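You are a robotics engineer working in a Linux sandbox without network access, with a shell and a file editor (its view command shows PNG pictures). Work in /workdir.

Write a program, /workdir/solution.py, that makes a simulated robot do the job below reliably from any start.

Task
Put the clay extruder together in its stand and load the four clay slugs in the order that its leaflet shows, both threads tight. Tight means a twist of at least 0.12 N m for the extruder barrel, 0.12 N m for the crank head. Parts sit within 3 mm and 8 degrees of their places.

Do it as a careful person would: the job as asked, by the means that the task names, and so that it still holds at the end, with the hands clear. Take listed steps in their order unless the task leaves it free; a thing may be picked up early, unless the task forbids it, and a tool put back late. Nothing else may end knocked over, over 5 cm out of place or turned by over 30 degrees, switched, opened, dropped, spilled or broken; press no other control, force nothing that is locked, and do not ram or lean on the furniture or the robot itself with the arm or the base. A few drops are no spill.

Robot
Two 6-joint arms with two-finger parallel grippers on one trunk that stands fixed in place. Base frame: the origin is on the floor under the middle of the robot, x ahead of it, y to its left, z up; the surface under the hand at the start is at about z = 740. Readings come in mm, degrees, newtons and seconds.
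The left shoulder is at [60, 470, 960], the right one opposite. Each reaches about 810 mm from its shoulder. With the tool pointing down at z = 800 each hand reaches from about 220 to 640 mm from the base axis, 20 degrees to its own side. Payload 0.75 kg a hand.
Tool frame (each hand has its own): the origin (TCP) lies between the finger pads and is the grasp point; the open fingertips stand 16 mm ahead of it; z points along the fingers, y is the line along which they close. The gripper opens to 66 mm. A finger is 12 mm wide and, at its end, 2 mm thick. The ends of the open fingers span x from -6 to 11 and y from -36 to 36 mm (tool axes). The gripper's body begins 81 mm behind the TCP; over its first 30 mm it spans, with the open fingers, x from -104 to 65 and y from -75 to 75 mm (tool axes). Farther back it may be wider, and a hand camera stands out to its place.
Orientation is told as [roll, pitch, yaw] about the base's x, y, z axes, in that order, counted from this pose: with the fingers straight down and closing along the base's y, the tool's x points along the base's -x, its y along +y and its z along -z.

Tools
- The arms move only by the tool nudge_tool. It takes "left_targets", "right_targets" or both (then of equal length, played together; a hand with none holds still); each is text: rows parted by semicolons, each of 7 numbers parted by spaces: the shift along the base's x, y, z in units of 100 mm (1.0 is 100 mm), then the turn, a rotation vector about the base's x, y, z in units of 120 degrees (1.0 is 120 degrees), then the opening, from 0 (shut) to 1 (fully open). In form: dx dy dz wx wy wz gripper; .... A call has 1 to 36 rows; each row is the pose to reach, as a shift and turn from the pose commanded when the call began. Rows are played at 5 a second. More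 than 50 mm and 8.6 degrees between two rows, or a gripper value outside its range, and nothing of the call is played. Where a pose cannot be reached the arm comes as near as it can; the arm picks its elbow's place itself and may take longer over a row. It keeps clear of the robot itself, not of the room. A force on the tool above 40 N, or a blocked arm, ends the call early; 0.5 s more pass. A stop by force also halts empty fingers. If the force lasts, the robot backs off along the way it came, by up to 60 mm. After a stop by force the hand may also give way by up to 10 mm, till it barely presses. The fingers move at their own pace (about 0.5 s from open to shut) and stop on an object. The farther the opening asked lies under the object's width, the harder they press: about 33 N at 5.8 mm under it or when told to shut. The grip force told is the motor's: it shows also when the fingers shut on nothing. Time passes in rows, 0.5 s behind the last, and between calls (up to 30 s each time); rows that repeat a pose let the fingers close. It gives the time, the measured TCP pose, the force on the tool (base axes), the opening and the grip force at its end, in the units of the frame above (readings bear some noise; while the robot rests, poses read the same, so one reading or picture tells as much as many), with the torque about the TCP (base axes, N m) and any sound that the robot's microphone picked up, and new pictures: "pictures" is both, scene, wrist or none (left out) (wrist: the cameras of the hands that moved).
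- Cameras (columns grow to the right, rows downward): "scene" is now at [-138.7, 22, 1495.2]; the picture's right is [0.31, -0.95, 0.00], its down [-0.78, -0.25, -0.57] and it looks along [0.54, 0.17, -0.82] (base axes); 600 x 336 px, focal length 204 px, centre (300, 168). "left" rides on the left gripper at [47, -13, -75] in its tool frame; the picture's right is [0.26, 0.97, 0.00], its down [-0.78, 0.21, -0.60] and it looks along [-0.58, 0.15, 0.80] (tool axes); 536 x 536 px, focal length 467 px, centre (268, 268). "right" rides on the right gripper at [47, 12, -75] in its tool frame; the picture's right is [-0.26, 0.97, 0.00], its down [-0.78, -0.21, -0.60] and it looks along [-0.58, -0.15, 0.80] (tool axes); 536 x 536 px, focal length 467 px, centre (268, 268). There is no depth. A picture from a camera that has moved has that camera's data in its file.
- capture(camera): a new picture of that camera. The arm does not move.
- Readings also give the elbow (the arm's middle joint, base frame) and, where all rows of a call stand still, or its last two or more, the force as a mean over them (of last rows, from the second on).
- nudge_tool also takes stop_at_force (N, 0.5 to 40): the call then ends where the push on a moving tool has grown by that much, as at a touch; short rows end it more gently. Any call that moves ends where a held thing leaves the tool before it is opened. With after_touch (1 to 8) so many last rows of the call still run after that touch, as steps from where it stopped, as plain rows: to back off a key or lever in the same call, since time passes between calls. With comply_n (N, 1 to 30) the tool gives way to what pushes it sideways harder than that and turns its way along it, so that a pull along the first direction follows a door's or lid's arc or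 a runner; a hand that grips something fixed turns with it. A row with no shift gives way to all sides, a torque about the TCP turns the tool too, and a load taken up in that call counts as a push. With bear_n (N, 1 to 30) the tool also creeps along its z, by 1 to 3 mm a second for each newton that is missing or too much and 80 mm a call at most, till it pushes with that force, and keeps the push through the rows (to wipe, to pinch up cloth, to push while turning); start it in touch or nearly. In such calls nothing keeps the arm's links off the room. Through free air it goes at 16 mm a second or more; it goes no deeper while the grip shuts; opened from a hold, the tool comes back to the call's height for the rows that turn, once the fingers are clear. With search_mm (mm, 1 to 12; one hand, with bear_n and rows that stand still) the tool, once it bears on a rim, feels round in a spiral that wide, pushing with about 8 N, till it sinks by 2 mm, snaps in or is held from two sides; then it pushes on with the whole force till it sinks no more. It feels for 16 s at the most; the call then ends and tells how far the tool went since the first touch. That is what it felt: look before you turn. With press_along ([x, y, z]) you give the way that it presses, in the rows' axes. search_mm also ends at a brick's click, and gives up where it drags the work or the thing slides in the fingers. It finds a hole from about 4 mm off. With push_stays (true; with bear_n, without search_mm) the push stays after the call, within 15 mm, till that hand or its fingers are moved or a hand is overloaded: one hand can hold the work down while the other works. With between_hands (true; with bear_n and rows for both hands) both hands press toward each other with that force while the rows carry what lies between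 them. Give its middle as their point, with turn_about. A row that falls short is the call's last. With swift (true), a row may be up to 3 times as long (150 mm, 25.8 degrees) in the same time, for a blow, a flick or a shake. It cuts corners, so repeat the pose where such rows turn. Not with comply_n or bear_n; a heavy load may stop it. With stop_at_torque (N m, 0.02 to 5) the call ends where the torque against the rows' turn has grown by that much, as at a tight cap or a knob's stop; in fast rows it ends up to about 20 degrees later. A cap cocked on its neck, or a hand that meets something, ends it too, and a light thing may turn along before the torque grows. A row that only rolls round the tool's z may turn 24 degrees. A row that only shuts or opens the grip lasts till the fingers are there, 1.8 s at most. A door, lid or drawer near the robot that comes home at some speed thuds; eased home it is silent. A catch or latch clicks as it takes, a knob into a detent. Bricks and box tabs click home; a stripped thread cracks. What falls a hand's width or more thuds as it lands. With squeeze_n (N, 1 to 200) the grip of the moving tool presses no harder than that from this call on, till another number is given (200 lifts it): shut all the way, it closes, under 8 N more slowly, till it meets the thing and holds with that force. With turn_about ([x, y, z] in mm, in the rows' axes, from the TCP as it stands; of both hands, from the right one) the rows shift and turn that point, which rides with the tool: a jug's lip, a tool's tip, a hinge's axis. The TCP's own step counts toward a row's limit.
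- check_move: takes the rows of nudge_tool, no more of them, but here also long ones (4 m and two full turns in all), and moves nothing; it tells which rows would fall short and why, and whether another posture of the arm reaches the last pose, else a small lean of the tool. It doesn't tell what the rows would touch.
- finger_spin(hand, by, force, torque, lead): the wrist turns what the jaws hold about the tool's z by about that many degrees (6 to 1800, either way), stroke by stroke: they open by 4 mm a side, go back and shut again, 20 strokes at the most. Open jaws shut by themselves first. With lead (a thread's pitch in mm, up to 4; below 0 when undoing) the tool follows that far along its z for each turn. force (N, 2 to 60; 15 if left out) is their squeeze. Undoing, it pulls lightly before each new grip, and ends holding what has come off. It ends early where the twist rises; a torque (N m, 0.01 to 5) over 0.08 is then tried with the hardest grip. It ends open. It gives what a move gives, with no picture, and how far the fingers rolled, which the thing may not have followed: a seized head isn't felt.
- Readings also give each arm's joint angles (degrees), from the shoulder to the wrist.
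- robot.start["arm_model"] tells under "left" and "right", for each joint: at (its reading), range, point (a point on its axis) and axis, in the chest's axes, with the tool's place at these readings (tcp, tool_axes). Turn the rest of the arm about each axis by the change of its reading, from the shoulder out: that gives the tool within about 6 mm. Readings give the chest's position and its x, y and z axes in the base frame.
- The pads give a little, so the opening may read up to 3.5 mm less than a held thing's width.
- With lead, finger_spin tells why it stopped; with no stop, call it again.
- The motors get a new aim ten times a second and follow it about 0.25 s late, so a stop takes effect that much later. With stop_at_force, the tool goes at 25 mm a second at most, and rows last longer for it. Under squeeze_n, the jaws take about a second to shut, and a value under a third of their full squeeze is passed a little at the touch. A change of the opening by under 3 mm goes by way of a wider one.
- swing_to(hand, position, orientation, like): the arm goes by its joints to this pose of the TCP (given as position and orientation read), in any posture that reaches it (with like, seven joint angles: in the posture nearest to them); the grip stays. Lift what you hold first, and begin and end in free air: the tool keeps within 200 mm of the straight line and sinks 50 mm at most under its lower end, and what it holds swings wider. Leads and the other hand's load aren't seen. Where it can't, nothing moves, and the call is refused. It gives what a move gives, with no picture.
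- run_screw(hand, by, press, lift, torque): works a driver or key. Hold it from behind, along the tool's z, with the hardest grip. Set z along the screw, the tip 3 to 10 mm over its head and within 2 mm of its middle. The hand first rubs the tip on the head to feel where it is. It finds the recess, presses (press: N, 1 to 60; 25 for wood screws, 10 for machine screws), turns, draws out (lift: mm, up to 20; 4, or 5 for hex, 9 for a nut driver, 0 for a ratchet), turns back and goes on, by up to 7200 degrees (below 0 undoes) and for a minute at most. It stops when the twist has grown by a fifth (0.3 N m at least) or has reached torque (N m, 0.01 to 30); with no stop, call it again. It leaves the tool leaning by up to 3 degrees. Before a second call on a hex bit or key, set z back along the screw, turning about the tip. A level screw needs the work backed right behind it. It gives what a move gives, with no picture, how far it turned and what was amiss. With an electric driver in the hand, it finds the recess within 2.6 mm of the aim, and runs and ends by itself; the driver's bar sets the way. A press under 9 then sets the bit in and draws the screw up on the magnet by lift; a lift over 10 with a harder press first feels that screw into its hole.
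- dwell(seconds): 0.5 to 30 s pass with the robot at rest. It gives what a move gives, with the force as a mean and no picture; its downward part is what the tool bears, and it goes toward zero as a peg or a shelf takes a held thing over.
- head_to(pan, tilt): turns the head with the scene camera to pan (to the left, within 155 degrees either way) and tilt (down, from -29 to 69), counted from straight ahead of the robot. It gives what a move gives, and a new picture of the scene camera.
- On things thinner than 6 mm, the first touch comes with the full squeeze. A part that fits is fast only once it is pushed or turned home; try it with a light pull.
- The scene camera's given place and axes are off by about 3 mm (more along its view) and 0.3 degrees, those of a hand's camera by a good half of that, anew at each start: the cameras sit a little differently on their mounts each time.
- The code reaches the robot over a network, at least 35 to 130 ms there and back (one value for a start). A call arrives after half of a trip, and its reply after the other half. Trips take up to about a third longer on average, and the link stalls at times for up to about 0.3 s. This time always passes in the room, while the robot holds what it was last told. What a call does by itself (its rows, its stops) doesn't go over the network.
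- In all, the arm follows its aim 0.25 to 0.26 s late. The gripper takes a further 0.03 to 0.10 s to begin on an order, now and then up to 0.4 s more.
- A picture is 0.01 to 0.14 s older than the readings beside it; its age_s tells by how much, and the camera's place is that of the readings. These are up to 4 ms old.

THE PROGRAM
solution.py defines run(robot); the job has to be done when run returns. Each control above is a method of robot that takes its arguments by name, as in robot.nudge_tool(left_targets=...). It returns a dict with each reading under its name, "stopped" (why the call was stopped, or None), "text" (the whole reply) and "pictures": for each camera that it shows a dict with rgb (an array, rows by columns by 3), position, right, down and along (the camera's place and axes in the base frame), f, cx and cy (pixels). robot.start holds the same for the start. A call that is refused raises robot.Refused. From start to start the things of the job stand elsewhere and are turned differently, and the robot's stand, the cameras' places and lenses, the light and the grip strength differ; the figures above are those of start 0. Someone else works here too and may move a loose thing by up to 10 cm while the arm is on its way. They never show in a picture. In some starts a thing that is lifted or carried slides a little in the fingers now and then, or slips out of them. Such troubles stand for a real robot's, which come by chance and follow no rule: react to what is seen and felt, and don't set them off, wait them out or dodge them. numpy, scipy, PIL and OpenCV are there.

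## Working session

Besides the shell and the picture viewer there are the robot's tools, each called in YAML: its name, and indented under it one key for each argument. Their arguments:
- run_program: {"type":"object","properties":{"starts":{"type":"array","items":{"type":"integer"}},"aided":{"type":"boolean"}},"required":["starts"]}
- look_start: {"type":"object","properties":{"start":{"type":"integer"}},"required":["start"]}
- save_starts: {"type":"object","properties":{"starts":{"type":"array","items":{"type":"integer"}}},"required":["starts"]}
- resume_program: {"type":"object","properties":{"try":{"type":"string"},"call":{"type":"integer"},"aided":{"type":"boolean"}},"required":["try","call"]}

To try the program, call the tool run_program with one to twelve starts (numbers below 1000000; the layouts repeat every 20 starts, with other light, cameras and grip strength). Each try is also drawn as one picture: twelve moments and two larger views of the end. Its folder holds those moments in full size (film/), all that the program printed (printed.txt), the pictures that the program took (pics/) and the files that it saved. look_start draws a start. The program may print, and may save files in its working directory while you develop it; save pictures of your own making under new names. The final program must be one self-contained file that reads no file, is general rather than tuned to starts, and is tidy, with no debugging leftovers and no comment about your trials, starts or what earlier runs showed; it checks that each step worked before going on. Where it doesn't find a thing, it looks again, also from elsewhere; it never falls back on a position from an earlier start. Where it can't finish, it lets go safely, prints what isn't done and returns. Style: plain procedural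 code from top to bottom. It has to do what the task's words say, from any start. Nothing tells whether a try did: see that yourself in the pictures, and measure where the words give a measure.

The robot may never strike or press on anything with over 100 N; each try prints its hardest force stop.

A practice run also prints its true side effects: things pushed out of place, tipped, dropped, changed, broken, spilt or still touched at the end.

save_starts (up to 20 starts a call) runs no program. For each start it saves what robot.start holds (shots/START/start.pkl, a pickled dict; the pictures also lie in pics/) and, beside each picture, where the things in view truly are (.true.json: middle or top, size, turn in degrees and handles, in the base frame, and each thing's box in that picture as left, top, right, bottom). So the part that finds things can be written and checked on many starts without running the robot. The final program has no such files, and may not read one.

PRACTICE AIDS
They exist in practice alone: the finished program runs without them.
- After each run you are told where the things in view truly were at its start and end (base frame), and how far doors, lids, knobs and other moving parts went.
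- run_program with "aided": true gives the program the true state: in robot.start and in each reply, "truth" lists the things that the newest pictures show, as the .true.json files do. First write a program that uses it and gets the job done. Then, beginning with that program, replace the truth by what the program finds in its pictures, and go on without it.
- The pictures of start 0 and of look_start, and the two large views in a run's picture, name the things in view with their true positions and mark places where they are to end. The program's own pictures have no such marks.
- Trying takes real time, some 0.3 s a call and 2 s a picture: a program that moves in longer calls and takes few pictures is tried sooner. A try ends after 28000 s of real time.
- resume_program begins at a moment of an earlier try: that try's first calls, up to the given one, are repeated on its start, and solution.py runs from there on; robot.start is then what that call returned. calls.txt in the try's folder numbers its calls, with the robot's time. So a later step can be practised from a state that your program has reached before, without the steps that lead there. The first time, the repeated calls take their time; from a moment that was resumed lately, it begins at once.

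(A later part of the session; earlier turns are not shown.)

run_program:
  starts: [341,343,346,347,348,351,353,355,356,358,359,340]

```text
start 341: the program ran to its end; ended at 1231 s after 656 calls; force stops 0; side effects: none; picture: runs/046_start341/film.png
truly, at the start (base frame, mm): extruder nozzle middle [527.0, -43.0, 749.0], turned 36.0 degrees; die disc middle [482.0, -169.0, 757.0], turned -98.0 degrees; purple clay slug middle [343.0, -152.0, 747.0], turned -107.0 degrees; white clay slug middle [411.0, 117.0, 747.0], turned 113.0 degrees; pink clay slug middle [538.0, 204.0, 747.0], turned -50.0 degrees; black clay slug middle [310.0, -76.0, 747.0], turned 73.0 degrees; brass piston middle [310.0, 95.0, 748.0], turned -106.0 degrees; extruder barrel middle [254.0, 104.0, 783.0], turned 131.0 degrees; crank head middle [513.0, 129.0, 779.0], turned 106.0 degrees; label middle [393.0, 323.0, 802.0], turned -90.0 degrees; extruder stand middle [425.0, -15.0, 765.0], turned -90.0 degrees; die rest middle [482.0, -169.0, 747.0], turned -98.0 degrees; label stand middle [395.0, 323.0, 771.0], turned -90.0 degrees; oval teal stone middle [365.0, -335.0, 745.0], turned -90.0 degrees; round yellow stone middle [430.0, -335.0, 745.0], turned -105.0 degrees; small daisy stone middle [330.0, -382.0, 745.0], turned -70.0 degrees
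truly, at the end (base frame, mm): extruder nozzle middle [425.0, -15.0, 791.0], turned 27.0 degrees; extruder barrel middle [425.0, -15.0, 833.0], turned -143.0 degrees; crank head middle [425.0, -15.0, 904.0], turned 35.0 degrees; label middle [393.0, 323.0, 802.0], turned -90.0 degrees; pink mailer right outer wall middle [343.0, 475.0, 741.0], turned to -0.0 degrees (shut 90.0, open 0.0); pink mailer right wall top middle [343.0, 444.0, 741.0], turned to -0.0 degrees (shut 90.0, open 0.0); brass necklace middle [394.0, -540.0, 753.0], turned -90.0 degrees; pink mailer right inner wall middle [343.0, 413.0, 741.0], turned to -0.0 degrees (shut 90.0, open 0.0); pink mailer right front ear middle [265.0, 484.0, 741.0], turned to -0.0 degrees (shut 90.0, open 0.0); small daisy stone middle [330.0, -382.0, 745.0], turned -70.0 degrees; pink mailer right back ear middle [421.0, 484.0, 741.0], turned to 0.0 degrees (shut 90.0, open 0.0); setting pad middle [395.0, -540.0, 745.0], turned -90.0 degrees; purple teardrop stone middle [398.0, -384.0, 745.0], turned -115.0 degrees; label stand middle [395.0, 323.0, 771.0], turned -90.0 degrees; pink mailer middle [343.0, 585.0, 741.0], turned -90.0 degrees; oval teal stone middle [365.0, -335.0, 745.0], turned -90.0 degrees
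truly, parts that move: pink mailer right outer wall turns from 90 (shut) to 0 (open) degrees: -0 at the start, -0 to -0 on the way, -0 at the end; pink mailer right wall top turns from 90 (shut) to 0 (open) degrees: -0 at the start, -0 to -0 on the way, -0 at the end; pink mailer right inner wall turns from 90 (shut) to 0 (open) degrees: -0 at the start, -0 to -0 on the way, -0 at the end; pink mailer right front ear turns from 90 (shut) to 0 (open) degrees: -0 at the start, -0 to -0 on the way, -0 at the end; pink mailer right back ear turns from 90 (shut) to 0 (open) degrees: 0 at the start, 0 to 0 on the way, 0 at the end; pink mailer right lid wing turns from 90 (shut) to 0 (open) degrees: 0 at the start, 0 to 0 on the way, 0 at the end; pink mailer front wall turns from 90 (shut) to 0 (open) degrees: 0 at the start, 0 to 0 on the way, 0 at the end; pink mailer back wall turns from 90 (shut) to 0 (open) degrees: -0 at the start, -0 to -0 on the way, -0 at the end
Trouble with the piston: the left arm was stopped: stopped in row 9 (left hand): the held thing left the tool; the commanded pose is now the measured one
The extruder is put together and loaded, and both threads are tight.

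start 343: the program ran to its end; ended at 1430 s after 751 calls; force stops 0; side effects: none; picture: runs/046_start343/film.png
truly, at the start (base frame, mm): extruder nozzle middle [605.0, -53.0, 749.0], turned 104.0 degrees; die disc middle [402.0, -212.0, 757.0], turned -95.0 degrees; white clay slug middle [615.0, 21.0, 747.0], turned -88.0 degrees; brass piston middle [526.0, 121.0, 748.0], turned 21.0 degrees; extruder barrel middle [384.0, 6.0, 783.0], turned -38.0 degrees; crank head middle [456.0, 142.0, 779.0], turned 147.0 degrees; label middle [443.0, 323.0, 802.0], turned -90.0 degrees; label stand middle [445.0, 323.0, 771.0], turned -90.0 degrees; die rest middle [402.0, -212.0, 747.0], turned -95.0 degrees; extruder stand middle [475.0, -15.0, 765.0], turned -90.0 degrees; pink mailer right inner wall middle [393.0, 413.0, 741.0], turned to -0.0 degrees (shut 90.0, open 0.0); pink mailer right wall top middle [393.0, 444.0, 741.0], turned to -0.0 degrees (shut 90.0, open 0.0); oval teal stone middle [415.0, -335.0, 745.0], turned -90.0 degrees; pink mailer right outer wall middle [393.0, 475.0, 741.0], turned to -0.0 degrees (shut 90.0, open 0.0); pink mailer right front ear middle [315.0, 484.0, 741.0], turned to -0.0 degrees (shut 90.0, open 0.0); pink mailer right back ear middle [471.0, 484.0, 741.0], turned to 0.0 degrees (shut 90.0, open 0.0)
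truly, at the end (base frame, mm): brass piston middle [474.0, -15.0, 858.0], turned 86.0 degrees; extruder barrel middle [475.0, -15.0, 833.0], turned -48.0 degrees; crank head middle [475.0, -15.0, 904.0], turned -142.0 degrees; pink mailer right front ear middle [315.0, 484.0, 741.0], turned to -0.0 degrees (shut 90.0, open 0.0); pink mailer right outer wall middle [393.0, 475.0, 741.0], turned to -0.0 degrees (shut 90.0, open 0.0); label middle [443.0, 323.0, 802.0], turned -90.0 degrees; pink mailer right inner wall middle [393.0, 413.0, 741.0], turned to -0.0 degrees (shut 90.0, open 0.0); small daisy stone middle [380.0, -382.0, 745.0], turned -70.0 degrees; brass necklace middle [444.0, -540.0, 753.0], turned -90.0 degrees; setting pad middle [445.0, -540.0, 745.0], turned -90.0 degrees; pink mailer front wall middle [313.0, 585.0, 741.0], turned to 0.0 degrees (shut 90.0, open 0.0); pink mailer middle [393.0, 585.0, 741.0], turned -90.0 degrees; purple teardrop stone middle [448.0, -384.0, 745.0], turned -115.0 degrees; pink mailer right back ear middle [471.0, 484.0, 741.0], turned to 0.0 degrees (shut 90.0, open 0.0); label stand middle [445.0, 323.0, 771.0], turned -90.0 degrees; oval teal stone middle [415.0, -335.0, 745.0], turned -90.0 degrees
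truly, parts that move: pink mailer right inner wall turns from 90 (shut) to 0 (open) degrees: -0 at the start, -0 to -0 on the way, -0 at the end; pink mailer right wall top turns from 90 (shut) to 0 (open) degrees: -0 at the start, -0 to -0 on the way, -0 at the end; pink mailer right outer wall turns from 90 (shut) to 0 (open) degrees: -0 at the start, -0 to -0 on the way, -0 at the end; pink mailer right front ear turns from 90 (shut) to 0 (open) degrees: -0 at the start, -0 to -0 on the way, -0 at the end; pink mailer right back ear turns from 90 (shut) to 0 (open) degrees: 0 at the start, 0 to 0 on the way, 0 at the end; pink mailer front wall turns from 90 (shut) to 0 (open) degrees: 0 at the start, 0 to 0 on the way, 0 at the end; pink mailer back wall turns from 90 (shut) to 0 (open) degrees: -0 at the start, -0 to -0 on the way, -0 at the end; pink mailer right lid wing turns from 90 (shut) to 0 (open) degrees: 0 at the start, 0 to 0 on the way, 0 at the end
Trouble with the nozzle: the nozzle is no longer where it was
The extruder is put together and loaded, and both threads are tight.

start 346: the program ran to its end; ended at 1272 s after 684 calls; force stops 0; side effects: none; picture: runs/046_start346/film.png
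truly, at the start (base frame, mm): extruder nozzle middle [442.0, -216.0, 749.0], turned 96.0 degrees; die disc middle [490.0, -130.0, 757.0], turned -59.0 degrees; purple clay slug middle [368.0, 71.0, 747.0], turned -134.0 degrees; pink clay slug middle [554.0, -85.0, 747.0], turned 173.0 degrees; black clay slug middle [383.0, -14.0, 747.0], turned -7.0 degrees; brass piston middle [423.0, -124.0, 748.0], turned -178.0 degrees; extruder barrel middle [515.0, 191.0, 783.0], turned 13.0 degrees; crank head middle [440.0, 178.0, 779.0], turned 131.0 degrees; extruder stand middle [475.0, 35.0, 765.0], turned -90.0 degrees; die rest middle [490.0, -130.0, 747.0], turned -59.0 degrees; oval teal stone middle [415.0, -285.0, 745.0], turned -90.0 degrees; label middle [443.0, 373.0, 802.0], turned -90.0 degrees; small daisy stone middle [380.0, -332.0, 745.0], turned -70.0 degrees; round yellow stone middle [480.0, -285.0, 745.0], turned -105.0 degrees; purple teardrop stone middle [448.0, -334.0, 745.0], turned -115.0 degrees; label stand middle [445.0, 373.0, 771.0], turned -90.0 degrees
truly, at the end (base frame, mm): extruder nozzle middle [475.0, 35.0, 791.0], turned 148.0 degrees; extruder barrel middle [475.0, 35.0, 833.0], turned -23.0 degrees; crank head middle [475.0, 35.0, 904.0], turned 44.0 degrees; label middle [443.0, 373.0, 802.0], turned -90.0 degrees; pink mailer right inner wall middle [393.0, 463.0, 741.0], turned to -0.0 degrees (shut 90.0, open 0.0); brass necklace middle [444.0, -490.0, 753.0], turned -90.0 degrees; pink mailer right front ear middle [315.0, 534.0, 741.0], turned to -0.0 degrees (shut 90.0, open 0.0); pink mailer right outer wall middle [393.0, 525.0, 741.0], turned to -0.0 degrees (shut 90.0, open 0.0); setting pad middle [445.0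, -490.0, 745.0], turned -90.0 degrees; label stand middle [445.0, 373.0, 771.0], turned -90.0 degrees; small daisy stone middle [380.0, -332.0, 745.0], turned -70.0 degrees; pink mailer right back ear middle [471.0, 534.0, 741.0], turned to 0.0 degrees (shut 90.0, open 0.0); pink mailer front wall middle [314.0, 635.0, 741.0], turned to 0.0 degrees (shut 90.0, open 0.0); purple teardrop stone middle [448.0, -334.0, 745.0], turned -115.0 degrees; pink mailer middle [393.0, 635.0, 741.0], turned -90.0 degrees; pink mailer back wall middle [473.0, 635.0, 741.0], turned to -0.0 degrees (shut 90.0, open 0.0)
truly, parts that move: pink mailer right front ear turns from 90 (shut) to 0 (open) degrees: -0 at the start, -0 to -0 on the way, -0 at the end; pink mailer right inner wall turns from 90 (shut) to 0 (open) degrees: -0 at the start, -0 to -0 on the way, -0 at the end; pink mailer right wall top turns from 90 (shut) to 0 (open) degrees: -0 at the start, -0 to -0 on the way, -0 at the end; pink mailer right outer wall turns from 90 (shut) to 0 (open) degrees: -0 at the start, -0 to -0 on the way, -0 at the end; pink mailer right back ear turns from 90 (shut) to 0 (open) degrees: 0 at the start, 0 to 0 on the way, 0 at the end; pink mailer front wall turns from 90 (shut) to 0 (open) degrees: 0 at the start, 0 to 0 on the way, 0 at the end; pink mailer back wall turns from 90 (shut) to 0 (open) degrees: -0 at the start, -0 to -0 on the way, -0 at the end; pink mailer right lid wing turns from 90 (shut) to 0 (open) degrees: 0 at the start, 0 to 0 on the way, 0 at the end
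The extruder is put together and loaded, and both threads are tight.

start 347: the program ran to its end; ended at 1129 s after 593 calls; force stops 0; side effects: none; picture: runs/046_start347/film.png
truly, at the start (base frame, mm): extruder nozzle middle [298.0, 185.0, 749.0], turned -57.0 degrees; die disc middle [392.0, -37.0, 757.0], turned -73.0 degrees; pink clay slug middle [453.0, 19.0, 747.0], turned 71.0 degrees; black clay slug middle [559.0, 335.0, 747.0], turned 52.0 degrees; extruder barrel middle [489.0, -67.0, 783.0], turned -6.0 degrees; crank head middle [516.0, 269.0, 779.0], turned -70.0 degrees; label middle [393.0, 473.0, 802.0], turned -90.0 degrees; die rest middle [392.0, -37.0, 747.0], turned -73.0 degrees; label stand middle [395.0, 473.0, 771.0], turned -90.0 degrees; extruder stand middle [425.0, 135.0, 765.0], turned -90.0 degrees; oval teal stone middle [365.0, -185.0, 745.0], turned -90.0 degrees; round yellow stone middle [430.0, -185.0, 745.0], turned -105.0 degrees; pink mailer right inner wall middle [343.0, 563.0, 741.0], turned to -0.0 degrees (shut 90.0, open 0.0); small daisy stone middle [330.0, -232.0, 745.0], turned -70.0 degrees; purple teardrop stone middle [398.0, -234.0, 745.0], turned -115.0 degrees; pink mailer right wall top middle [343.0, 594.0, 741.0], turned to -0.0 degrees (shut 90.0, open 0.0)
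truly, at the end (base frame, mm): extruder nozzle middle [425.0, 135.0, 791.0], turned -33.0 degrees; extruder barrel middle [425.0, 135.0, 833.0], turned 46.0 degrees; crank head middle [425.0, 135.0, 904.0], turned -133.0 degrees; label middle [393.0, 473.0, 802.0], turned -90.0 degrees; label stand middle [395.0, 473.0, 771.0], turned -90.0 degrees; brass necklace middle [394.0, -390.0, 753.0], turned -90.0 degrees; setting pad middle [395.0, -390.0, 745.0], turned -90.0 degrees; pink mailer right inner wall middle [343.0, 563.0, 741.0], turned to -0.0 degrees (shut 90.0, open 0.0); pink mailer right outer wall middle [343.0, 625.0, 741.0], turned to -0.0 degrees (shut 90.0, open 0.0); pink mailer right front ear middle [265.0, 634.0, 741.0], turned to -0.0 degrees (shut 90.0, open 0.0); pink mailer right back ear middle [421.0, 634.0, 741.0], turned to 0.0 degrees (shut 90.0, open 0.0); pink mailer right lid wing middle [503.0, 641.0, 741.0], turned to 0.0 degrees (shut 90.0, open 0.0); pink mailer middle [343.0, 735.0, 741.0], turned -90.0 degrees; necklace leaflet middle [664.0, -390.0, 873.0], turned -90.0 degrees; pink mailer front wall middle [264.0, 735.0, 741.0], turned to 0.0 degrees (shut 90.0, open 0.0); pink mailer back wall middle [423.0, 735.0, 741.0], turned to -0.0 degrees (shut 90.0, open 0.0)
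truly, parts that move: pink mailer right inner wall turns from 90 (shut) to 0 (open) degrees: -0 at the start, -0 to -0 on the way, -0 at the end; pink mailer right wall top turns from 90 (shut) to 0 (open) degrees: -0 at the start, -0 to -0 on the way, -0 at the end; pink mailer right outer wall turns from 90 (shut) to 0 (open) degrees: -0 at the start, -0 to -0 on the way, -0 at the end; pink mailer right front ear turns from 90 (shut) to 0 (open) degrees: -0 at the start, -0 to -0 on the way, -0 at the end; pink mailer right back ear turns from 90 (shut) to 0 (open) degrees: 0 at the start, 0 to 0 on the way, 0 at the end; pink mailer right lid wing turns from 90 (shut) to 0 (open) degrees: 0 at the start, 0 to 0 on the way, 0 at the end; pink mailer front wall turns from 90 (shut) to 0 (open) degrees: 0 at the start, 0 to 0 on the way, 0 at the end; pink mailer back wall turns from 90 (shut) to 0 (open) degrees: -0 at the start, -0 to -0 on the way, -0 at the end
The extruder is put together and loaded, and both threads are tight.

start 348: the program ran to its end; ended at 1174 s after 594 calls; force stops 0; side effects: none; picture: runs/046_start348/film.png
truly, at the start (base frame, mm): extruder nozzle middle [450.0, -240.0, 749.0], turned 160.0 degrees; die disc middle [448.0, -144.0, 757.0], turned -111.0 degrees; pink clay slug middle [238.0, 15.0, 747.0], turned -72.0 degrees; brass piston middle [318.0, -143.0, 748.0], turned -168.0 degrees; extruder barrel middle [318.0, 116.0, 783.0], turned -175.0 degrees; crank head middle [425.0, 119.0, 779.0], turned 128.0 degrees; die rest middle [448.0, -144.0, 747.0], turned -111.0 degrees; round yellow stone middle [380.0, -335.0, 745.0], turned -105.0 degrees; purple teardrop stone middle [348.0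, -384.0, 745.0], turned -115.0 degrees; extruder stand middle [375.0, -15.0, 765.0], turned -90.0 degrees; square pink stone middle [415.0, -382.0, 745.0], turned -80.0 degrees; small daisy stone middle [280.0, -382.0, 745.0], turned -70.0 degrees; label middle [343.0, 323.0, 802.0], turned -90.0 degrees; label stand middle [345.0, 323.0, 771.0], turned -90.0 degrees; extruder leaflet middle [623.0, -10.0, 873.0], turned -93.0 degrees; brass necklace middle [344.0, -540.0, 753.0], turned -90.0 degrees
truly, at the end (base frame, mm): extruder nozzle middle [375.0, -15.0, 791.0], turned 147.0 degrees; extruder barrel middle [375.0, -15.0, 833.0], turned 159.0 degrees; crank head middle [375.0, -15.0, 904.0], turned 32.0 degrees; label middle [343.0, 323.0, 802.0], turned -90.0 degrees; brass necklace middle [344.0, -540.0, 753.0], turned -90.0 degrees; pink mailer right outer wall middle [293.0, 475.0, 741.0], turned to -0.0 degrees (shut 90.0, open 0.0); pink mailer right back ear middle [371.0, 484.0, 741.0], turned to 0.0 degrees (shut 90.0, open 0.0); pink mailer right wall top middle [293.0, 444.0, 741.0], turned to -0.0 degrees (shut 90.0, open 0.0); setting pad middle [345.0, -540.0, 745.0], turned -90.0 degrees; pink mailer right inner wall middle [293.0, 413.0, 741.0], turned to -0.0 degrees (shut 90.0, open 0.0); purple teardrop stone middle [348.0, -384.0, 745.0], turned -115.0 degrees; small daisy stone middle [280.0, -382.0, 745.0], turned -70.0 degrees; label stand middle [345.0, 323.0, 771.0], turned -90.0 degrees; pink mailer right front ear middle [215.0, 484.0, 741.0], turned to -0.0 degrees (shut 90.0, open 0.0); square pink stone middle [415.0, -382.0, 745.0], turned -80.0 degrees; pink mailer middle [293.0, 585.0, 741.0], turned -90.0 degrees
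truly, parts that move: pink mailer right outer wall turns from 90 (shut) to 0 (open) degrees: -0 at the start, -0 to -0 on the way, -0 at the end; pink mailer right back ear turns from 90 (shut) to 0 (open) degrees: 0 at the start, 0 to 0 on the way, 0 at the end; pink mailer right wall top turns from 90 (shut) to 0 (open) degrees: -0 at the start, -0 to -0 on the way, -0 at the end; pink mailer right inner wall turns from 90 (shut) to 0 (open) degrees: -0 at the start, -0 to -0 on the way, -0 at the end; pink mailer right front ear turns from 90 (shut) to 0 (open) degrees: -0 at the start, -0 to -0 on the way, -0 at the end; pink mailer back wall turns from 90 (shut) to 0 (open) degrees: -0 at the start, -0 to -0 on the way, -0 at the end; pink mailer right lid wing turns from 90 (shut) to 0 (open) degrees: 0 at the start, 0 to 0 on the way, 0 at the end; pink mailer lid turns from 90 (shut) to 0 (open) degrees: -0 at the start, -0 to -0 on the way, -0 at the end
The extruder is put together and loaded, and both threads are tight.

start 351: the program ran to its end; ended at 655 s after 270 calls; force stops 5, the hardest at 64 N; side effects: none; picture: runs/046_start351/film.png
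truly, at the start (base frame, mm): extruder nozzle middle [492.0, -127.0, 749.0], turned -9.0 degrees; die disc middle [311.0, -198.0, 757.0], turned -105.0 degrees; purple clay slug middle [279.0, 29.0, 747.0], turned 128.0 degrees; white clay slug middle [280.0, -107.0, 747.0], turned 89.0 degrees; brass piston middle [490.0, -177.0, 748.0], turned -103.0 degrees; extruder barrel middle [417.0, 118.0, 783.0], turned -132.0 degrees; crank head middle [489.0, 43.0, 779.0], turned -140.0 degrees; label middle [343.0, 273.0, 802.0], turned -90.0 degrees; label stand middle [345.0, 273.0, 771.0], turned -90.0 degrees; extruder stand middle [375.0, -65.0, 765.0], turned -90.0 degrees; die rest middle [311.0, -198.0, 747.0], turned -105.0 degrees; pink mailer right inner wall middle [293.0, 363.0, 741.0], turned to -0.0 degrees (shut 90.0, open 0.0); pink mailer right outer wall middle [293.0, 425.0, 741.0], turned to -0.0 degrees (shut 90.0, open 0.0); pink mailer right back ear middle [371.0, 434.0, 741.0], turned to 0.0 degrees (shut 90.0, open 0.0); oval teal stone middle [315.0, -385.0, 745.0], turned -90.0 degrees; pink mailer right front ear middle [215.0, 434.0, 741.0], turned to -0.0 degrees (shut 90.0, open 0.0)
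truly, at the end (base frame, mm): extruder nozzle middle [375.0, -65.0, 791.0], turned -30.0 degrees; extruder barrel middle [417.0, 118.0, 783.0], turned -132.0 degrees; crank head middle [489.0, 43.0, 779.0], turned -140.0 degrees; purple teardrop stone middle [348.0, -434.0, 745.0], turned -115.0 degrees; small daisy stone middle [280.0, -432.0, 745.0], turned -70.0 degrees; pink mailer right back ear middle [371.0, 434.0, 741.0], turned to 0.0 degrees (shut 90.0, open 0.0); pink mailer right outer wall middle [293.0, 425.0, 741.0], turned to -0.0 degrees (shut 90.0, open 0.0); square pink stone middle [415.0, -432.0, 745.0], turned -80.0 degrees; round yellow stone middle [380.0, -385.0, 745.0], turned -105.0 degrees; pink mailer back wall middle [373.0, 535.0, 741.0], turned to -0.0 degrees (shut 90.0, open 0.0); pink mailer middle [293.0, 535.0, 741.0], turned -90.0 degrees; brass necklace middle [344.0, -590.0, 753.0], turned -90.0 degrees; pink mailer right wall top middle [293.0, 394.0, 741.0], turned to -0.0 degrees (shut 90.0, open 0.0); setting pad middle [345.0, -590.0, 745.0], turned -90.0 degrees; label middle [343.0, 273.0, 802.0], turned -90.0 degrees; pink mailer right inner wall middle [293.0, 363.0, 741.0], turned to -0.0 degrees (shut 90.0, open 0.0)
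truly, parts that move: pink mailer right inner wall turns from 90 (shut) to 0 (open) degrees: -0 at the start, -0 to -0 on the way, -0 at the end; pink mailer right outer wall turns from 90 (shut) to 0 (open) degrees: -0 at the start, -0 to -0 on the way, -0 at the end; pink mailer right back ear turns from 90 (shut) to 0 (open) degrees: 0 at the start, 0 to 0 on the way, 0 at the end; pink mailer right front ear turns from 90 (shut) to 0 (open) degrees: -0 at the start, -0 to -0 on the way, -0 at the end; pink mailer back wall turns from 90 (shut) to 0 (open) degrees: -0 at the start, -0 to -0 on the way, -0 at the end; pink mailer right lid wing turns from 90 (shut) to 0 (open) degrees: 0 at the start, 0 to 0 on the way, 0 at the end; pink mailer front wall turns from 90 (shut) to 0 (open) degrees: 0 at the start, 0 to 0 on the way, 0 at the end; pink mailer lid turns from 90 (shut) to 0 (open) degrees: -0 at the start, -0 to -0 on the way, -0 at the end
Trouble with the die: the die is stuck in the mouth
Trouble with the die: the left arm was stopped: stopped in row 10 (left hand): the force on the tool passed its limit at 47 N (the readings are from after the stop); the commanded pose is now the measured one
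Trouble with the die: the left arm was stopped: stopped in row 10 (left hand): the force on the tool passed its limit at 48 N (the readings are from after the stop); the commanded pose is now the measured one
Trouble with the die: the left arm was stopped: stopped in row 10 (left hand): the force on the tool passed its limit at 64 N (the readings are from after the stop); the commanded pose is now the measured one
Trouble with the die: the left arm was stopped: stopped in row 10 (left hand): the force on the tool passed its limit at 51 N (the readings are from after the stop); the commanded pose is now the measured one
Trouble with the die: the left arm was stopped: stopped in row 17 (left hand): the force on the tool passed its limit at 50 N (the readings are from after the stop); the commanded pose is now the measured one
Stopped, because the die could not be put in its place. Not done: the die, the barrel, the purple slug, the white slug, the pink slug, the black slug, the piston, the crank.

start 353: the program ran to its end; ended at 1133 s after 630 calls; force stops 0; side effects: none; picture: runs/046_start353/film.png
truly, at the start (base frame, mm): extruder nozzle middle [333.0, -184.0, 749.0], turned 97.0 degrees; die disc middle [299.0, -44.0, 757.0], turned -88.0 degrees; purple clay slug middle [536.0, 43.0, 747.0], turned -170.0 degrees; white clay slug middle [539.0, 174.0, 747.0], turned 44.0 degrees; pink clay slug middle [399.0, -102.0, 747.0], turned -71.0 degrees; black clay slug middle [512.0, 293.0, 747.0], turned 91.0 degrees; brass piston middle [475.0, -29.0, 748.0], turned -177.0 degrees; extruder barrel middle [533.0, -19.0, 783.0], turned -161.0 degrees; crank head middle [422.0, 223.0, 779.0], turned 54.0 degrees; die rest middle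 [299.0, -44.0, 747.0], turned -88.0 degrees; extruder stand middle [425.0, 85.0, 765.0], turned -90.0 degrees; oval teal stone middle [365.0, -235.0, 745.0], turned -90.0 degrees; round yellow stone middle [430.0, -235.0, 745.0], turned -105.0 degrees; small daisy stone middle [330.0, -282.0, 745.0], turned -70.0 degrees; purple teardrop stone middle [398.0, -284.0, 745.0], turned -115.0 degrees; square pink stone middle [465.0, -282.0, 745.0], turned -80.0 degrees
truly, at the end (base frame, mm): extruder nozzle middle [425.0, 85.0, 791.0], turned 27.0 degrees; extruder barrel middle [425.0, 85.0, 833.0], turned -134.0 degrees; crank head middle [425.0, 85.0, 905.0], turned 45.0 degrees; label middle [393.0, 423.0, 802.0], turned -90.0 degrees; label stand middle [395.0, 423.0, 771.0], turned -90.0 degrees; brass necklace middle [394.0, -440.0, 753.0], turned -90.0 degrees; pink mailer right inner wall middle [343.0, 513.0, 741.0], turned to -0.0 degrees (shut 90.0, open 0.0); setting pad middle [395.0, -440.0, 745.0], turned -90.0 degrees; pink mailer right wall top middle [343.0, 544.0, 741.0], turned to -0.0 degrees (shut 90.0, open 0.0); pink mailer right outer wall middle [343.0, 575.0, 741.0], turned to -0.0 degrees (shut 90.0, open 0.0); pink mailer right front ear middle [265.0, 584.0, 741.0], turned to -0.0 degrees (shut 90.0, open 0.0); pink mailer right back ear middle [421.0, 584.0, 741.0], turned to 0.0 degrees (shut 90.0, open 0.0); small daisy stone middle [330.0, -282.0, 745.0], turned -70.0 degrees; purple teardrop stone middle [398.0, -284.0, 745.0], turned -115.0 degrees; pink mailer middle [343.0, 685.0, 741.0], turned -90.0 degrees; pink mailer right lid wing middle [503.0, 591.0, 741.0], turned to 0.0 degrees (shut 90.0, open 0.0)
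truly, parts that move: pink mailer right inner wall turns from 90 (shut) to 0 (open) degrees: -0 at the start, -0 to -0 on the way, -0 at the end; pink mailer right wall top turns from 90 (shut) to 0 (open) degrees: -0 at the start, -0 to -0 on the way, -0 at the end; pink mailer right outer wall turns from 90 (shut) to 0 (open) degrees: -0 at the start, -0 to -0 on the way, -0 at the end; pink mailer right front ear turns from 90 (shut) to 0 (open) degrees: -0 at the start, -0 to -0 on the way, -0 at the end; pink mailer right back ear turns from 90 (shut) to 0 (open) degrees: 0 at the start, 0 to 0 on the way, 0 at the end; pink mailer right lid wing turns from 90 (shut) to 0 (open) degrees: 0 at the start, 0 to 0 on the way, 0 at the end
The extruder is put together and loaded, and both threads are tight.

start 355: the program ran to its end; ended at 1134 s after 596 calls; force stops 0; side effects: none; picture: runs/046_start355/film.png
truly, at the start (base frame, mm): extruder nozzle middle [273.0, 90.0, 749.0], turned 95.0 degrees; die disc middle [425.0, -325.0, 757.0], turned -115.0 degrees; purple clay slug middle [519.0, -133.0, 747.0], turned 172.0 degrees; white clay slug middle [447.0, -5.0, 747.0], turned 166.0 degrees; black clay slug middle [548.0, -34.0, 747.0], turned -89.0 degrees; brass piston middle [369.0, 78.0, 748.0], turned 47.0 degrees; extruder barrel middle [552.0, -388.0, 783.0], turned -164.0 degrees; crank head middle [439.0, 62.0, 779.0], turned -17.0 degrees; label middle [393.0, 223.0, 802.0], turned -90.0 degrees; label stand middle [395.0, 223.0, 771.0], turned -90.0 degrees; pink mailer right inner wall middle [343.0, 313.0, 741.0], turned to -0.0 degrees (shut 90.0, open 0.0); pink mailer right wall top middle [343.0,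 344.0, 741.0], turned to -0.0 degrees (shut 90.0, open 0.0); extruder stand middle [425.0, -115.0, 765.0], turned -90.0 degrees; pink mailer right outer wall middle [343.0, 375.0, 741.0], turned to -0.0 degrees (shut 90.0, open 0.0); pink mailer right front ear middle [265.0, 384.0, 741.0], turned to -0.0 degrees (shut 90.0, open 0.0); pink mailer right back ear middle [421.0, 384.0, 741.0], turned to 0.0 degrees (shut 90.0, open 0.0)
truly, at the end (base frame, mm): extruder nozzle middle [425.0, -115.0, 791.0], turned 28.0 degrees; extruder barrel middle [425.0, -115.0, 833.0], turned -111.0 degrees; crank head middle [425.0, -115.0, 904.0], turned -46.0 degrees; small daisy stone middle [330.0, -482.0, 745.0], turned -70.0 degrees; oval teal stone middle [365.0, -435.0, 745.0], turned -90.0 degrees; pink mailer middle [343.0, 485.0, 741.0], turned -90.0 degrees; purple teardrop stone middle [398.0, -484.0, 745.0], turned -115.0 degrees; pink mailer front wall middle [264.0, 485.0, 741.0], turned to 0.0 degrees (shut 90.0, open 0.0); pink mailer back wall middle [423.0, 485.0, 741.0], turned to -0.0 degrees (shut 90.0, open 0.0); round yellow stone middle [430.0, -435.0, 745.0], turned -105.0 degrees; pink mailer right outer wall middle [343.0, 375.0, 741.0], turned to -0.0 degrees (shut 90.0, open 0.0); pink mailer right front ear middle [265.0, 384.0, 741.0], turned to -0.0 degrees (shut 90.0, open 0.0); pink mailer left outer wall middle [343.0, 595.0, 741.0], turned to -0.0 degrees (shut 90.0, open 0.0); pink mailer right back ear middle [421.0, 384.0, 741.0], turned to 0.0 degrees (shut 90.0, open 0.0); square pink stone middle [465.0, -482.0, 745.0], turned -80.0 degrees; pink mailer left front ear middle [265.0, 586.0, 741.0], turned to -0.0 degrees (shut 90.0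, open 0.0)
truly, parts that move: pink mailer right inner wall turns from 90 (shut) to 0 (open) degrees: -0 at the start, -0 to -0 on the way, -0 at the end; pink mailer right wall top turns from 90 (shut) to 0 (open) degrees: -0 at the start, -0 to -0 on the way, -0 at the end; pink mailer right outer wall turns from 90 (shut) to 0 (open) degrees: -0 at the start, -0 to -0 on the way, -0 at the end; pink mailer right front ear turns from 90 (shut) to 0 (open) degrees: -0 at the start, -0 to -0 on the way, -0 at the end; pink mailer right back ear turns from 90 (shut) to 0 (open) degrees: 0 at the start, 0 to 0 on the way, 0 at the end; pink mailer front wall turns from 90 (shut) to 0 (open) degrees: 0 at the start, 0 to 0 on the way, 0 at the end; pink mailer back wall turns from 90 (shut) to 0 (open) degrees: -0 at the start, -0 to -0 on the way, -0 at the end; pink mailer left outer wall turns from 90 (shut) to 0 (open) degrees: -0 at the start, -0 to -0 on the way, -0 at the end
The extruder is put together and loaded, and both threads are tight.

start 356: the program ran to its end; ended at 1210 s after 628 calls; force stops 0; side effects: none; picture: runs/046_start356/film.png
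truly, at the start (base frame, mm): extruder nozzle middle [572.0, -33.0, 749.0], turned -39.0 degrees; die disc middle [519.0, -127.0, 757.0], turned -109.0 degrees; purple clay slug middle [577.0, 53.0, 747.0], turned 28.0 degrees; pink clay slug middle [337.0, 83.0, 747.0], turned 157.0 degrees; black clay slug middle [580.0, 99.0, 747.0], turned -19.0 degrees; brass piston middle [364.0, -148.0, 748.0], turned 114.0 degrees; extruder barrel middle [371.0, 21.0, 783.0], turned 95.0 degrees; crank head middle [369.0, 326.0, 779.0], turned -57.0 degrees; extruder stand middle [475.0, 85.0, 765.0], turned -90.0 degrees; label middle [443.0, 423.0, 802.0], turned -90.0 degrees; label stand middle [445.0, 423.0, 771.0], turned -90.0 degrees; oval teal stone middle [415.0, -235.0, 745.0], turned -90.0 degrees; small daisy stone middle [380.0, -282.0, 745.0], turned -70.0 degrees; die rest middle [519.0, -127.0, 747.0], turned -109.0 degrees; round yellow stone middle [480.0, -235.0, 745.0], turned -105.0 degrees; purple teardrop stone middle [448.0, -284.0, 745.0], turned -115.0 degrees
truly, at the end (base frame, mm): extruder nozzle middle [475.0, 85.0, 791.0], turned -33.0 degrees; extruder barrel middle [475.0, 85.0, 833.0], turned 155.0 degrees; crank head middle [475.0, 85.0, 904.0], turned -135.0 degrees; label middle [443.0, 423.0, 802.0], turned -90.0 degrees; brass necklace middle [444.0, -440.0, 753.0], turned -90.0 degrees; pink mailer right inner wall middle [393.0, 513.0, 741.0], turned to -0.0 degrees (shut 90.0, open 0.0); label stand middle [445.0, 423.0, 771.0], turned -90.0 degrees; setting pad middle [445.0, -440.0, 745.0], turned -90.0 degrees; pink mailer right front ear middle [315.0, 584.0, 741.0], turned to -0.0 degrees (shut 90.0, open 0.0); pink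 mailer right outer wall middle [393.0, 575.0, 741.0], turned to -0.0 degrees (shut 90.0, open 0.0); small daisy stone middle [380.0, -282.0, 745.0], turned -70.0 degrees; pink mailer right back ear middle [471.0, 584.0, 741.0], turned to 0.0 degrees (shut 90.0, open 0.0); purple teardrop stone middle [448.0, -284.0, 745.0], turned -115.0 degrees; pink mailer front wall middle [313.0, 685.0, 741.0], turned to 0.0 degrees (shut 90.0, open 0.0); pink mailer middle [393.0, 685.0, 741.0], turned -90.0 degrees; pink mailer right lid wing middle [553.0, 591.0, 741.0], turned to 0.0 degrees (shut 90.0, open 0.0)
truly, parts that move: pink mailer right inner wall turns from 90 (shut) to 0 (open) degrees: -0 at the start, -0 to -0 on the way, -0 at the end; pink mailer right front ear turns from 90 (shut) to 0 (open) degrees: -0 at the start, -0 to -0 on the way, -0 at the end; pink mailer right outer wall turns from 90 (shut) to 0 (open) degrees: -0 at the start, -0 to -0 on the way, -0 at the end; pink mailer right back ear turns from 90 (shut) to 0 (open) degrees: 0 at the start, 0 to 0 on the way, 0 at the end; pink mailer front wall turns from 90 (shut) to 0 (open) degrees: 0 at the start, 0 to 0 on the way, 0 at the end; pink mailer right wall top turns from 90 (shut) to 0 (open) degrees: -0 at the start, -0 to -0 on the way, -0 at the end; pink mailer right lid wing turns from 90 (shut) to 0 (open) degrees: 0 at the start, 0 to 0 on the way, 0 at the end; pink mailer back wall turns from 90 (shut) to 0 (open) degrees: -0 at the start, -0 to -0 on the way, -0 at the end
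One place could not be searched: the left arm was stopped: out of reach
The extruder is put together and loaded, and both threads are tight.

start 358: the program ran to its end; ended at 1388 s after 696 calls; force stops 0; side effects: none; picture: runs/046_start358/film.png
truly, at the start (base frame, mm): extruder nozzle middle [549.0, -182.0, 749.0], turned -124.0 degrees; die disc middle [606.0, -36.0, 757.0], turned -101.0 degrees; purple clay slug middle [370.0, -64.0, 747.0], turned 85.0 degrees; white clay slug middle [408.0, 191.0, 747.0], turned 56.0 degrees; pink clay slug middle [322.0, 3.0, 747.0], turned 174.0 degrees; black clay slug middle [499.0, 194.0, 747.0], turned -72.0 degrees; brass piston middle [361.0, -126.0, 748.0], turned -28.0 degrees; extruder barrel middle [395.0, -235.0, 783.0], turned 67.0 degrees; crank head middle [555.0, 225.0, 779.0], turned 19.0 degrees; label middle [443.0, 373.0, 802.0], turned -90.0 degrees; extruder stand middle [475.0, 35.0, 765.0], turned -90.0 degrees; label stand middle [445.0, 373.0, 771.0], turned -90.0 degrees; oval teal stone middle [415.0, -285.0, 745.0], turned -90.0 degrees; small daisy stone middle [380.0, -332.0, 745.0], turned -70.0 degrees; round yellow stone middle [480.0, -285.0, 745.0], turned -105.0 degrees; purple teardrop stone middle [448.0, -334.0, 745.0], turned -115.0 degrees
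truly, at the end (base frame, mm): extruder nozzle middle [475.0, 35.0, 791.0], turned -153.0 degrees; extruder barrel middle [475.0, 35.0, 833.0], turned 139.0 degrees; crank head middle [475.0, 35.0, 904.0], turned 41.0 degrees; label middle [443.0, 373.0, 802.0], turned -90.0 degrees; pink mailer right inner wall middle [393.0, 463.0, 741.0], turned to -0.0 degrees (shut 90.0, open 0.0); brass necklace middle [444.0, -490.0, 753.0], turned -90.0 degrees; pink mailer right wall top middle [393.0, 494.0, 741.0], turned to -0.0 degrees (shut 90.0, open 0.0); pink mailer right front ear middle [315.0, 534.0, 741.0], turned to -0.0 degrees (shut 90.0, open 0.0); pink mailer right outer wall middle [393.0, 525.0, 741.0], turned to -0.0 degrees (shut 90.0, open 0.0); setting pad middle [445.0, -490.0, 745.0], turned -90.0 degrees; label stand middle [445.0, 373.0, 771.0], turned -90.0 degrees; small daisy stone middle [380.0, -332.0, 745.0], turned -70.0 degrees; pink mailer right back ear middle [471.0, 534.0, 741.0], turned to 0.0 degrees (shut 90.0, open 0.0); pink mailer front wall middle [313.0, 635.0, 741.0], turned to 0.0 degrees (shut 90.0, open 0.0); purple teardrop stone middle [448.0, -334.0, 745.0], turned -115.0 degrees; pink mailer middle [393.0, 635.0, 741.0], turned -90.0 degrees
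truly, parts that move: pink mailer right inner wall turns from 90 (shut) to 0 (open) degrees: -0 at the start, -0 to -0 on the way, -0 at the end; pink mailer right front ear turns from 90 (shut) to 0 (open) degrees: -0 at the start, -0 to -0 on the way, -0 at the end; pink mailer right outer wall turns from 90 (shut) to 0 (open) degrees: -0 at the start, -0 to -0 on the way, -0 at the end; pink mailer right back ear turns from 90 (shut) to 0 (open) degrees: 0 at the start, 0 to 0 on the way, 0 at the end; pink mailer front wall turns from 90 (shut) to 0 (open) degrees: 0 at the start, 0 to 0 on the way, 0 at the end; pink mailer right wall top turns from 90 (shut) to 0 (open) degrees: -0 at the start, -0 to -0 on the way, -0 at the end; pink mailer right lid wing turns from 90 (shut) to 0 (open) degrees: 0 at the start, 0 to 0 on the way, 0 at the end
The extruder is put together and loaded, and both threads are tight.

start 359: the program ran to its end; ended at 1235 s after 611 calls; force stops 0; side effects: none; picture: runs/046_start359/film.png
truly, at the start (base frame, mm): extruder nozzle middle [519.0, -44.0, 749.0], turned -85.0 degrees; die disc middle [434.0, -112.0, 757.0], turned -77.0 degrees; white clay slug middle [263.0, -100.0, 747.0], turned -15.0 degrees; pink clay slug middle [507.0, 215.0, 747.0], turned 25.0 degrees; black clay slug middle [412.0, 207.0, 747.0], turned -100.0 degrees; brass piston middle [405.0, -34.0, 748.0], turned 134.0 degrees; extruder barrel middle [349.0, -110.0, 783.0], turned -124.0 degrees; crank head middle [414.0, 312.0, 779.0], turned 146.0 degrees; extruder stand middle [425.0, 85.0, 765.0], turned -90.0 degrees; die rest middle [434.0, -112.0, 747.0], turned -77.0 degrees; label middle [393.0, 423.0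, 802.0], turned -90.0 degrees; label stand middle [395.0, 423.0, 771.0], turned -90.0 degrees; round yellow stone middle [430.0, -235.0, 745.0], turned -105.0 degrees; small daisy stone middle [330.0, -282.0, 745.0], turned -70.0 degrees; purple teardrop stone middle [398.0, -284.0, 745.0], turned -115.0 degrees; pink mailer right inner wall middle [343.0, 513.0, 741.0], turned to -0.0 degrees (shut 90.0, open 0.0)
truly, at the end (base frame, mm): extruder nozzle middle [425.0, 85.0, 791.0], turned -93.0 degrees; extruder barrel middle [425.0, 85.0, 833.0], turned -100.0 degrees; crank head middle [425.0, 85.0, 904.0], turned 43.0 degrees; label middle [393.0, 423.0, 802.0], turned -90.0 degrees; label stand middle [395.0, 423.0, 771.0], turned -90.0 degrees; brass necklace middle [394.0, -440.0, 753.0], turned -90.0 degrees; pink mailer right inner wall middle [343.0, 513.0, 741.0], turned to -0.0 degrees (shut 90.0, open 0.0); setting pad middle [395.0, -440.0, 745.0], turned -90.0 degrees; pink mailer right wall top middle [343.0, 544.0, 741.0], turned to -0.0 degrees (shut 90.0, open 0.0); pink mailer right outer wall middle [343.0, 575.0, 741.0], turned to -0.0 degrees (shut 90.0, open 0.0); pink mailer right front ear middle [265.0, 584.0, 741.0], turned to -0.0 degrees (shut 90.0, open 0.0); pink mailer right back ear middle [421.0, 584.0, 741.0], turned to 0.0 degrees (shut 90.0, open 0.0); small daisy stone middle [330.0, -282.0, 745.0], turned -70.0 degrees; purple teardrop stone middle [398.0, -284.0, 745.0], turned -115.0 degrees; pink mailer right lid wing middle [503.0, 591.0, 741.0], turned to 0.0 degrees (shut 90.0, open 0.0); pink mailer middle [343.0, 685.0, 741.0], turned -90.0 degrees
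truly, parts that move: pink mailer right inner wall turns from 90 (shut) to 0 (open) degrees: -0 at the start, -0 to -0 on the way, -0 at the end; pink mailer right wall top turns from 90 (shut) to 0 (open) degrees: -0 at the start, -0 to -0 on the way, -0 at the end; pink mailer right outer wall turns from 90 (shut) to 0 (open) degrees: -0 at the start, -0 to -0 on the way, -0 at the end; pink mailer right front ear turns from 90 (shut) to 0 (open) degrees: -0 at the start, -0 to -0 on the way, -0 at the end; pink mailer right back ear turns from 90 (shut) to 0 (open) degrees: 0 at the start, 0 to 0 on the way, 0 at the end; pink mailer right lid wing turns from 90 (shut) to 0 (open) degrees: 0 at the start, 0 to 0 on the way, 0 at the end; pink mailer front wall turns from 90 (shut) to 0 (open) degrees: 0 at the start, 0 to 0 on the way, 0 at the end
Trouble with the white slug: the white slug is no longer where it was
Trouble with the piston: the left arm was stopped: stopped in row 7 (left hand): the held thing left the tool; the commanded pose is now the measured one
The extruder is put together and loaded, and both threads are tight.

start 340: the program ran to its end; ended at 1153 s after 608 calls; force stops 0; side effects: none; picture: runs/046_start340/film.png
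truly, at the start (base frame, mm): extruder nozzle middle [539.0, 13.0, 749.0], turned 169.0 degrees; die disc middle [497.0, -235.0, 757.0], turned -88.0 degrees; purple clay slug middle [379.0, -153.0, 747.0], turned -7.0 degrees; white clay slug middle [370.0, 121.0, 747.0], turned -46.0 degrees; black clay slug middle [413.0, 156.0, 747.0], turned -100.0 degrees; extruder barrel middle [552.0, -161.0, 783.0], turned -97.0 degrees; crank head middle [485.0, 136.0, 779.0], turned 54.0 degrees; label middle [393.0, 323.0, 802.0], turned -90.0 degrees; extruder stand middle [425.0, -15.0, 765.0], turned -90.0 degrees; oval teal stone middle [365.0, -335.0, 745.0], turned -90.0 degrees; die rest middle [497.0, -235.0, 747.0], turned -88.0 degrees; label stand middle [395.0, 323.0, 771.0], turned -90.0 degrees; round yellow stone middle [430.0, -335.0, 745.0], turned -105.0 degrees; small daisy stone middle [330.0, -382.0, 745.0], turned -70.0 degrees; purple teardrop stone middle [398.0, -384.0, 745.0], turned -115.0 degrees; square pink stone middle [465.0, -382.0, 745.0], turned -80.0 degrees
truly, at the end (base frame, mm): extruder nozzle middle [425.0, -15.0, 791.0], turned 148.0 degrees; extruder barrel middle [425.0, -15.0, 833.0], turned -51.0 degrees; crank head middle [425.0, -15.0, 904.0], turned 36.0 degrees; label middle [393.0, 323.0, 802.0], turned -90.0 degrees; pink mailer right outer wall middle [343.0, 475.0, 741.0], turned to -0.0 degrees (shut 90.0, open 0.0); brass necklace middle [394.0, -540.0, 753.0], turned -90.0 degrees; pink mailer right inner wall middle [343.0, 413.0, 741.0], turned to -0.0 degrees (shut 90.0, open 0.0); pink mailer right front ear middle [265.0, 484.0, 741.0], turned to -0.0 degrees (shut 90.0, open 0.0); small daisy stone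 middle [330.0, -382.0, 745.0], turned -70.0 degrees; setting pad middle [395.0, -540.0, 745.0], turned -90.0 degrees; pink mailer right back ear middle [421.0, 484.0, 741.0], turned to 0.0 degrees (shut 90.0, open 0.0); purple teardrop stone middle [398.0, -384.0, 745.0], turned -115.0 degrees; label stand middle [395.0, 323.0, 771.0], turned -90.0 degrees; pink mailer middle [343.0, 585.0, 741.0], turned -90.0 degrees; oval teal stone middle [365.0, -335.0, 745.0], turned -90.0 degrees; pink mailer front wall middle [264.0, 585.0, 741.0], turned to 0.0 degrees (shut 90.0, open 0.0)
truly, parts that move: pink mailer right outer wall turns from 90 (shut) to 0 (open) degrees: -0 at the start, -0 to -0 on the way, -0 at the end; pink mailer right wall top turns from 90 (shut) to 0 (open) degrees: -0 at the start, -0 to -0 on the way, -0 at the end; pink mailer right inner wall turns from 90 (shut) to 0 (open) degrees: -0 at the start, -0 to -0 on the way, -0 at the end; pink mailer right front ear turns from 90 (shut) to 0 (open) degrees: -0 at the start, -0 to -0 on the way, -0 at the end; pink mailer right back ear turns from 90 (shut) to 0 (open) degrees: 0 at the start, 0 to 0 on the way, 0 at the end; pink mailer front wall turns from 90 (shut) to 0 (open) degrees: 0 at the start, 0 to 0 on the way, 0 at the end; pink mailer back wall turns from 90 (shut) to 0 (open) degrees: -0 at the start, -0 to -0 on the way, -0 at the end; pink mailer right lid wing turns from 90 (shut) to 0 (open) degrees: 0 at the start, 0 to 0 on the way, 0 at the end
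The extruder is put together and loaded, and both threads are tight.
```

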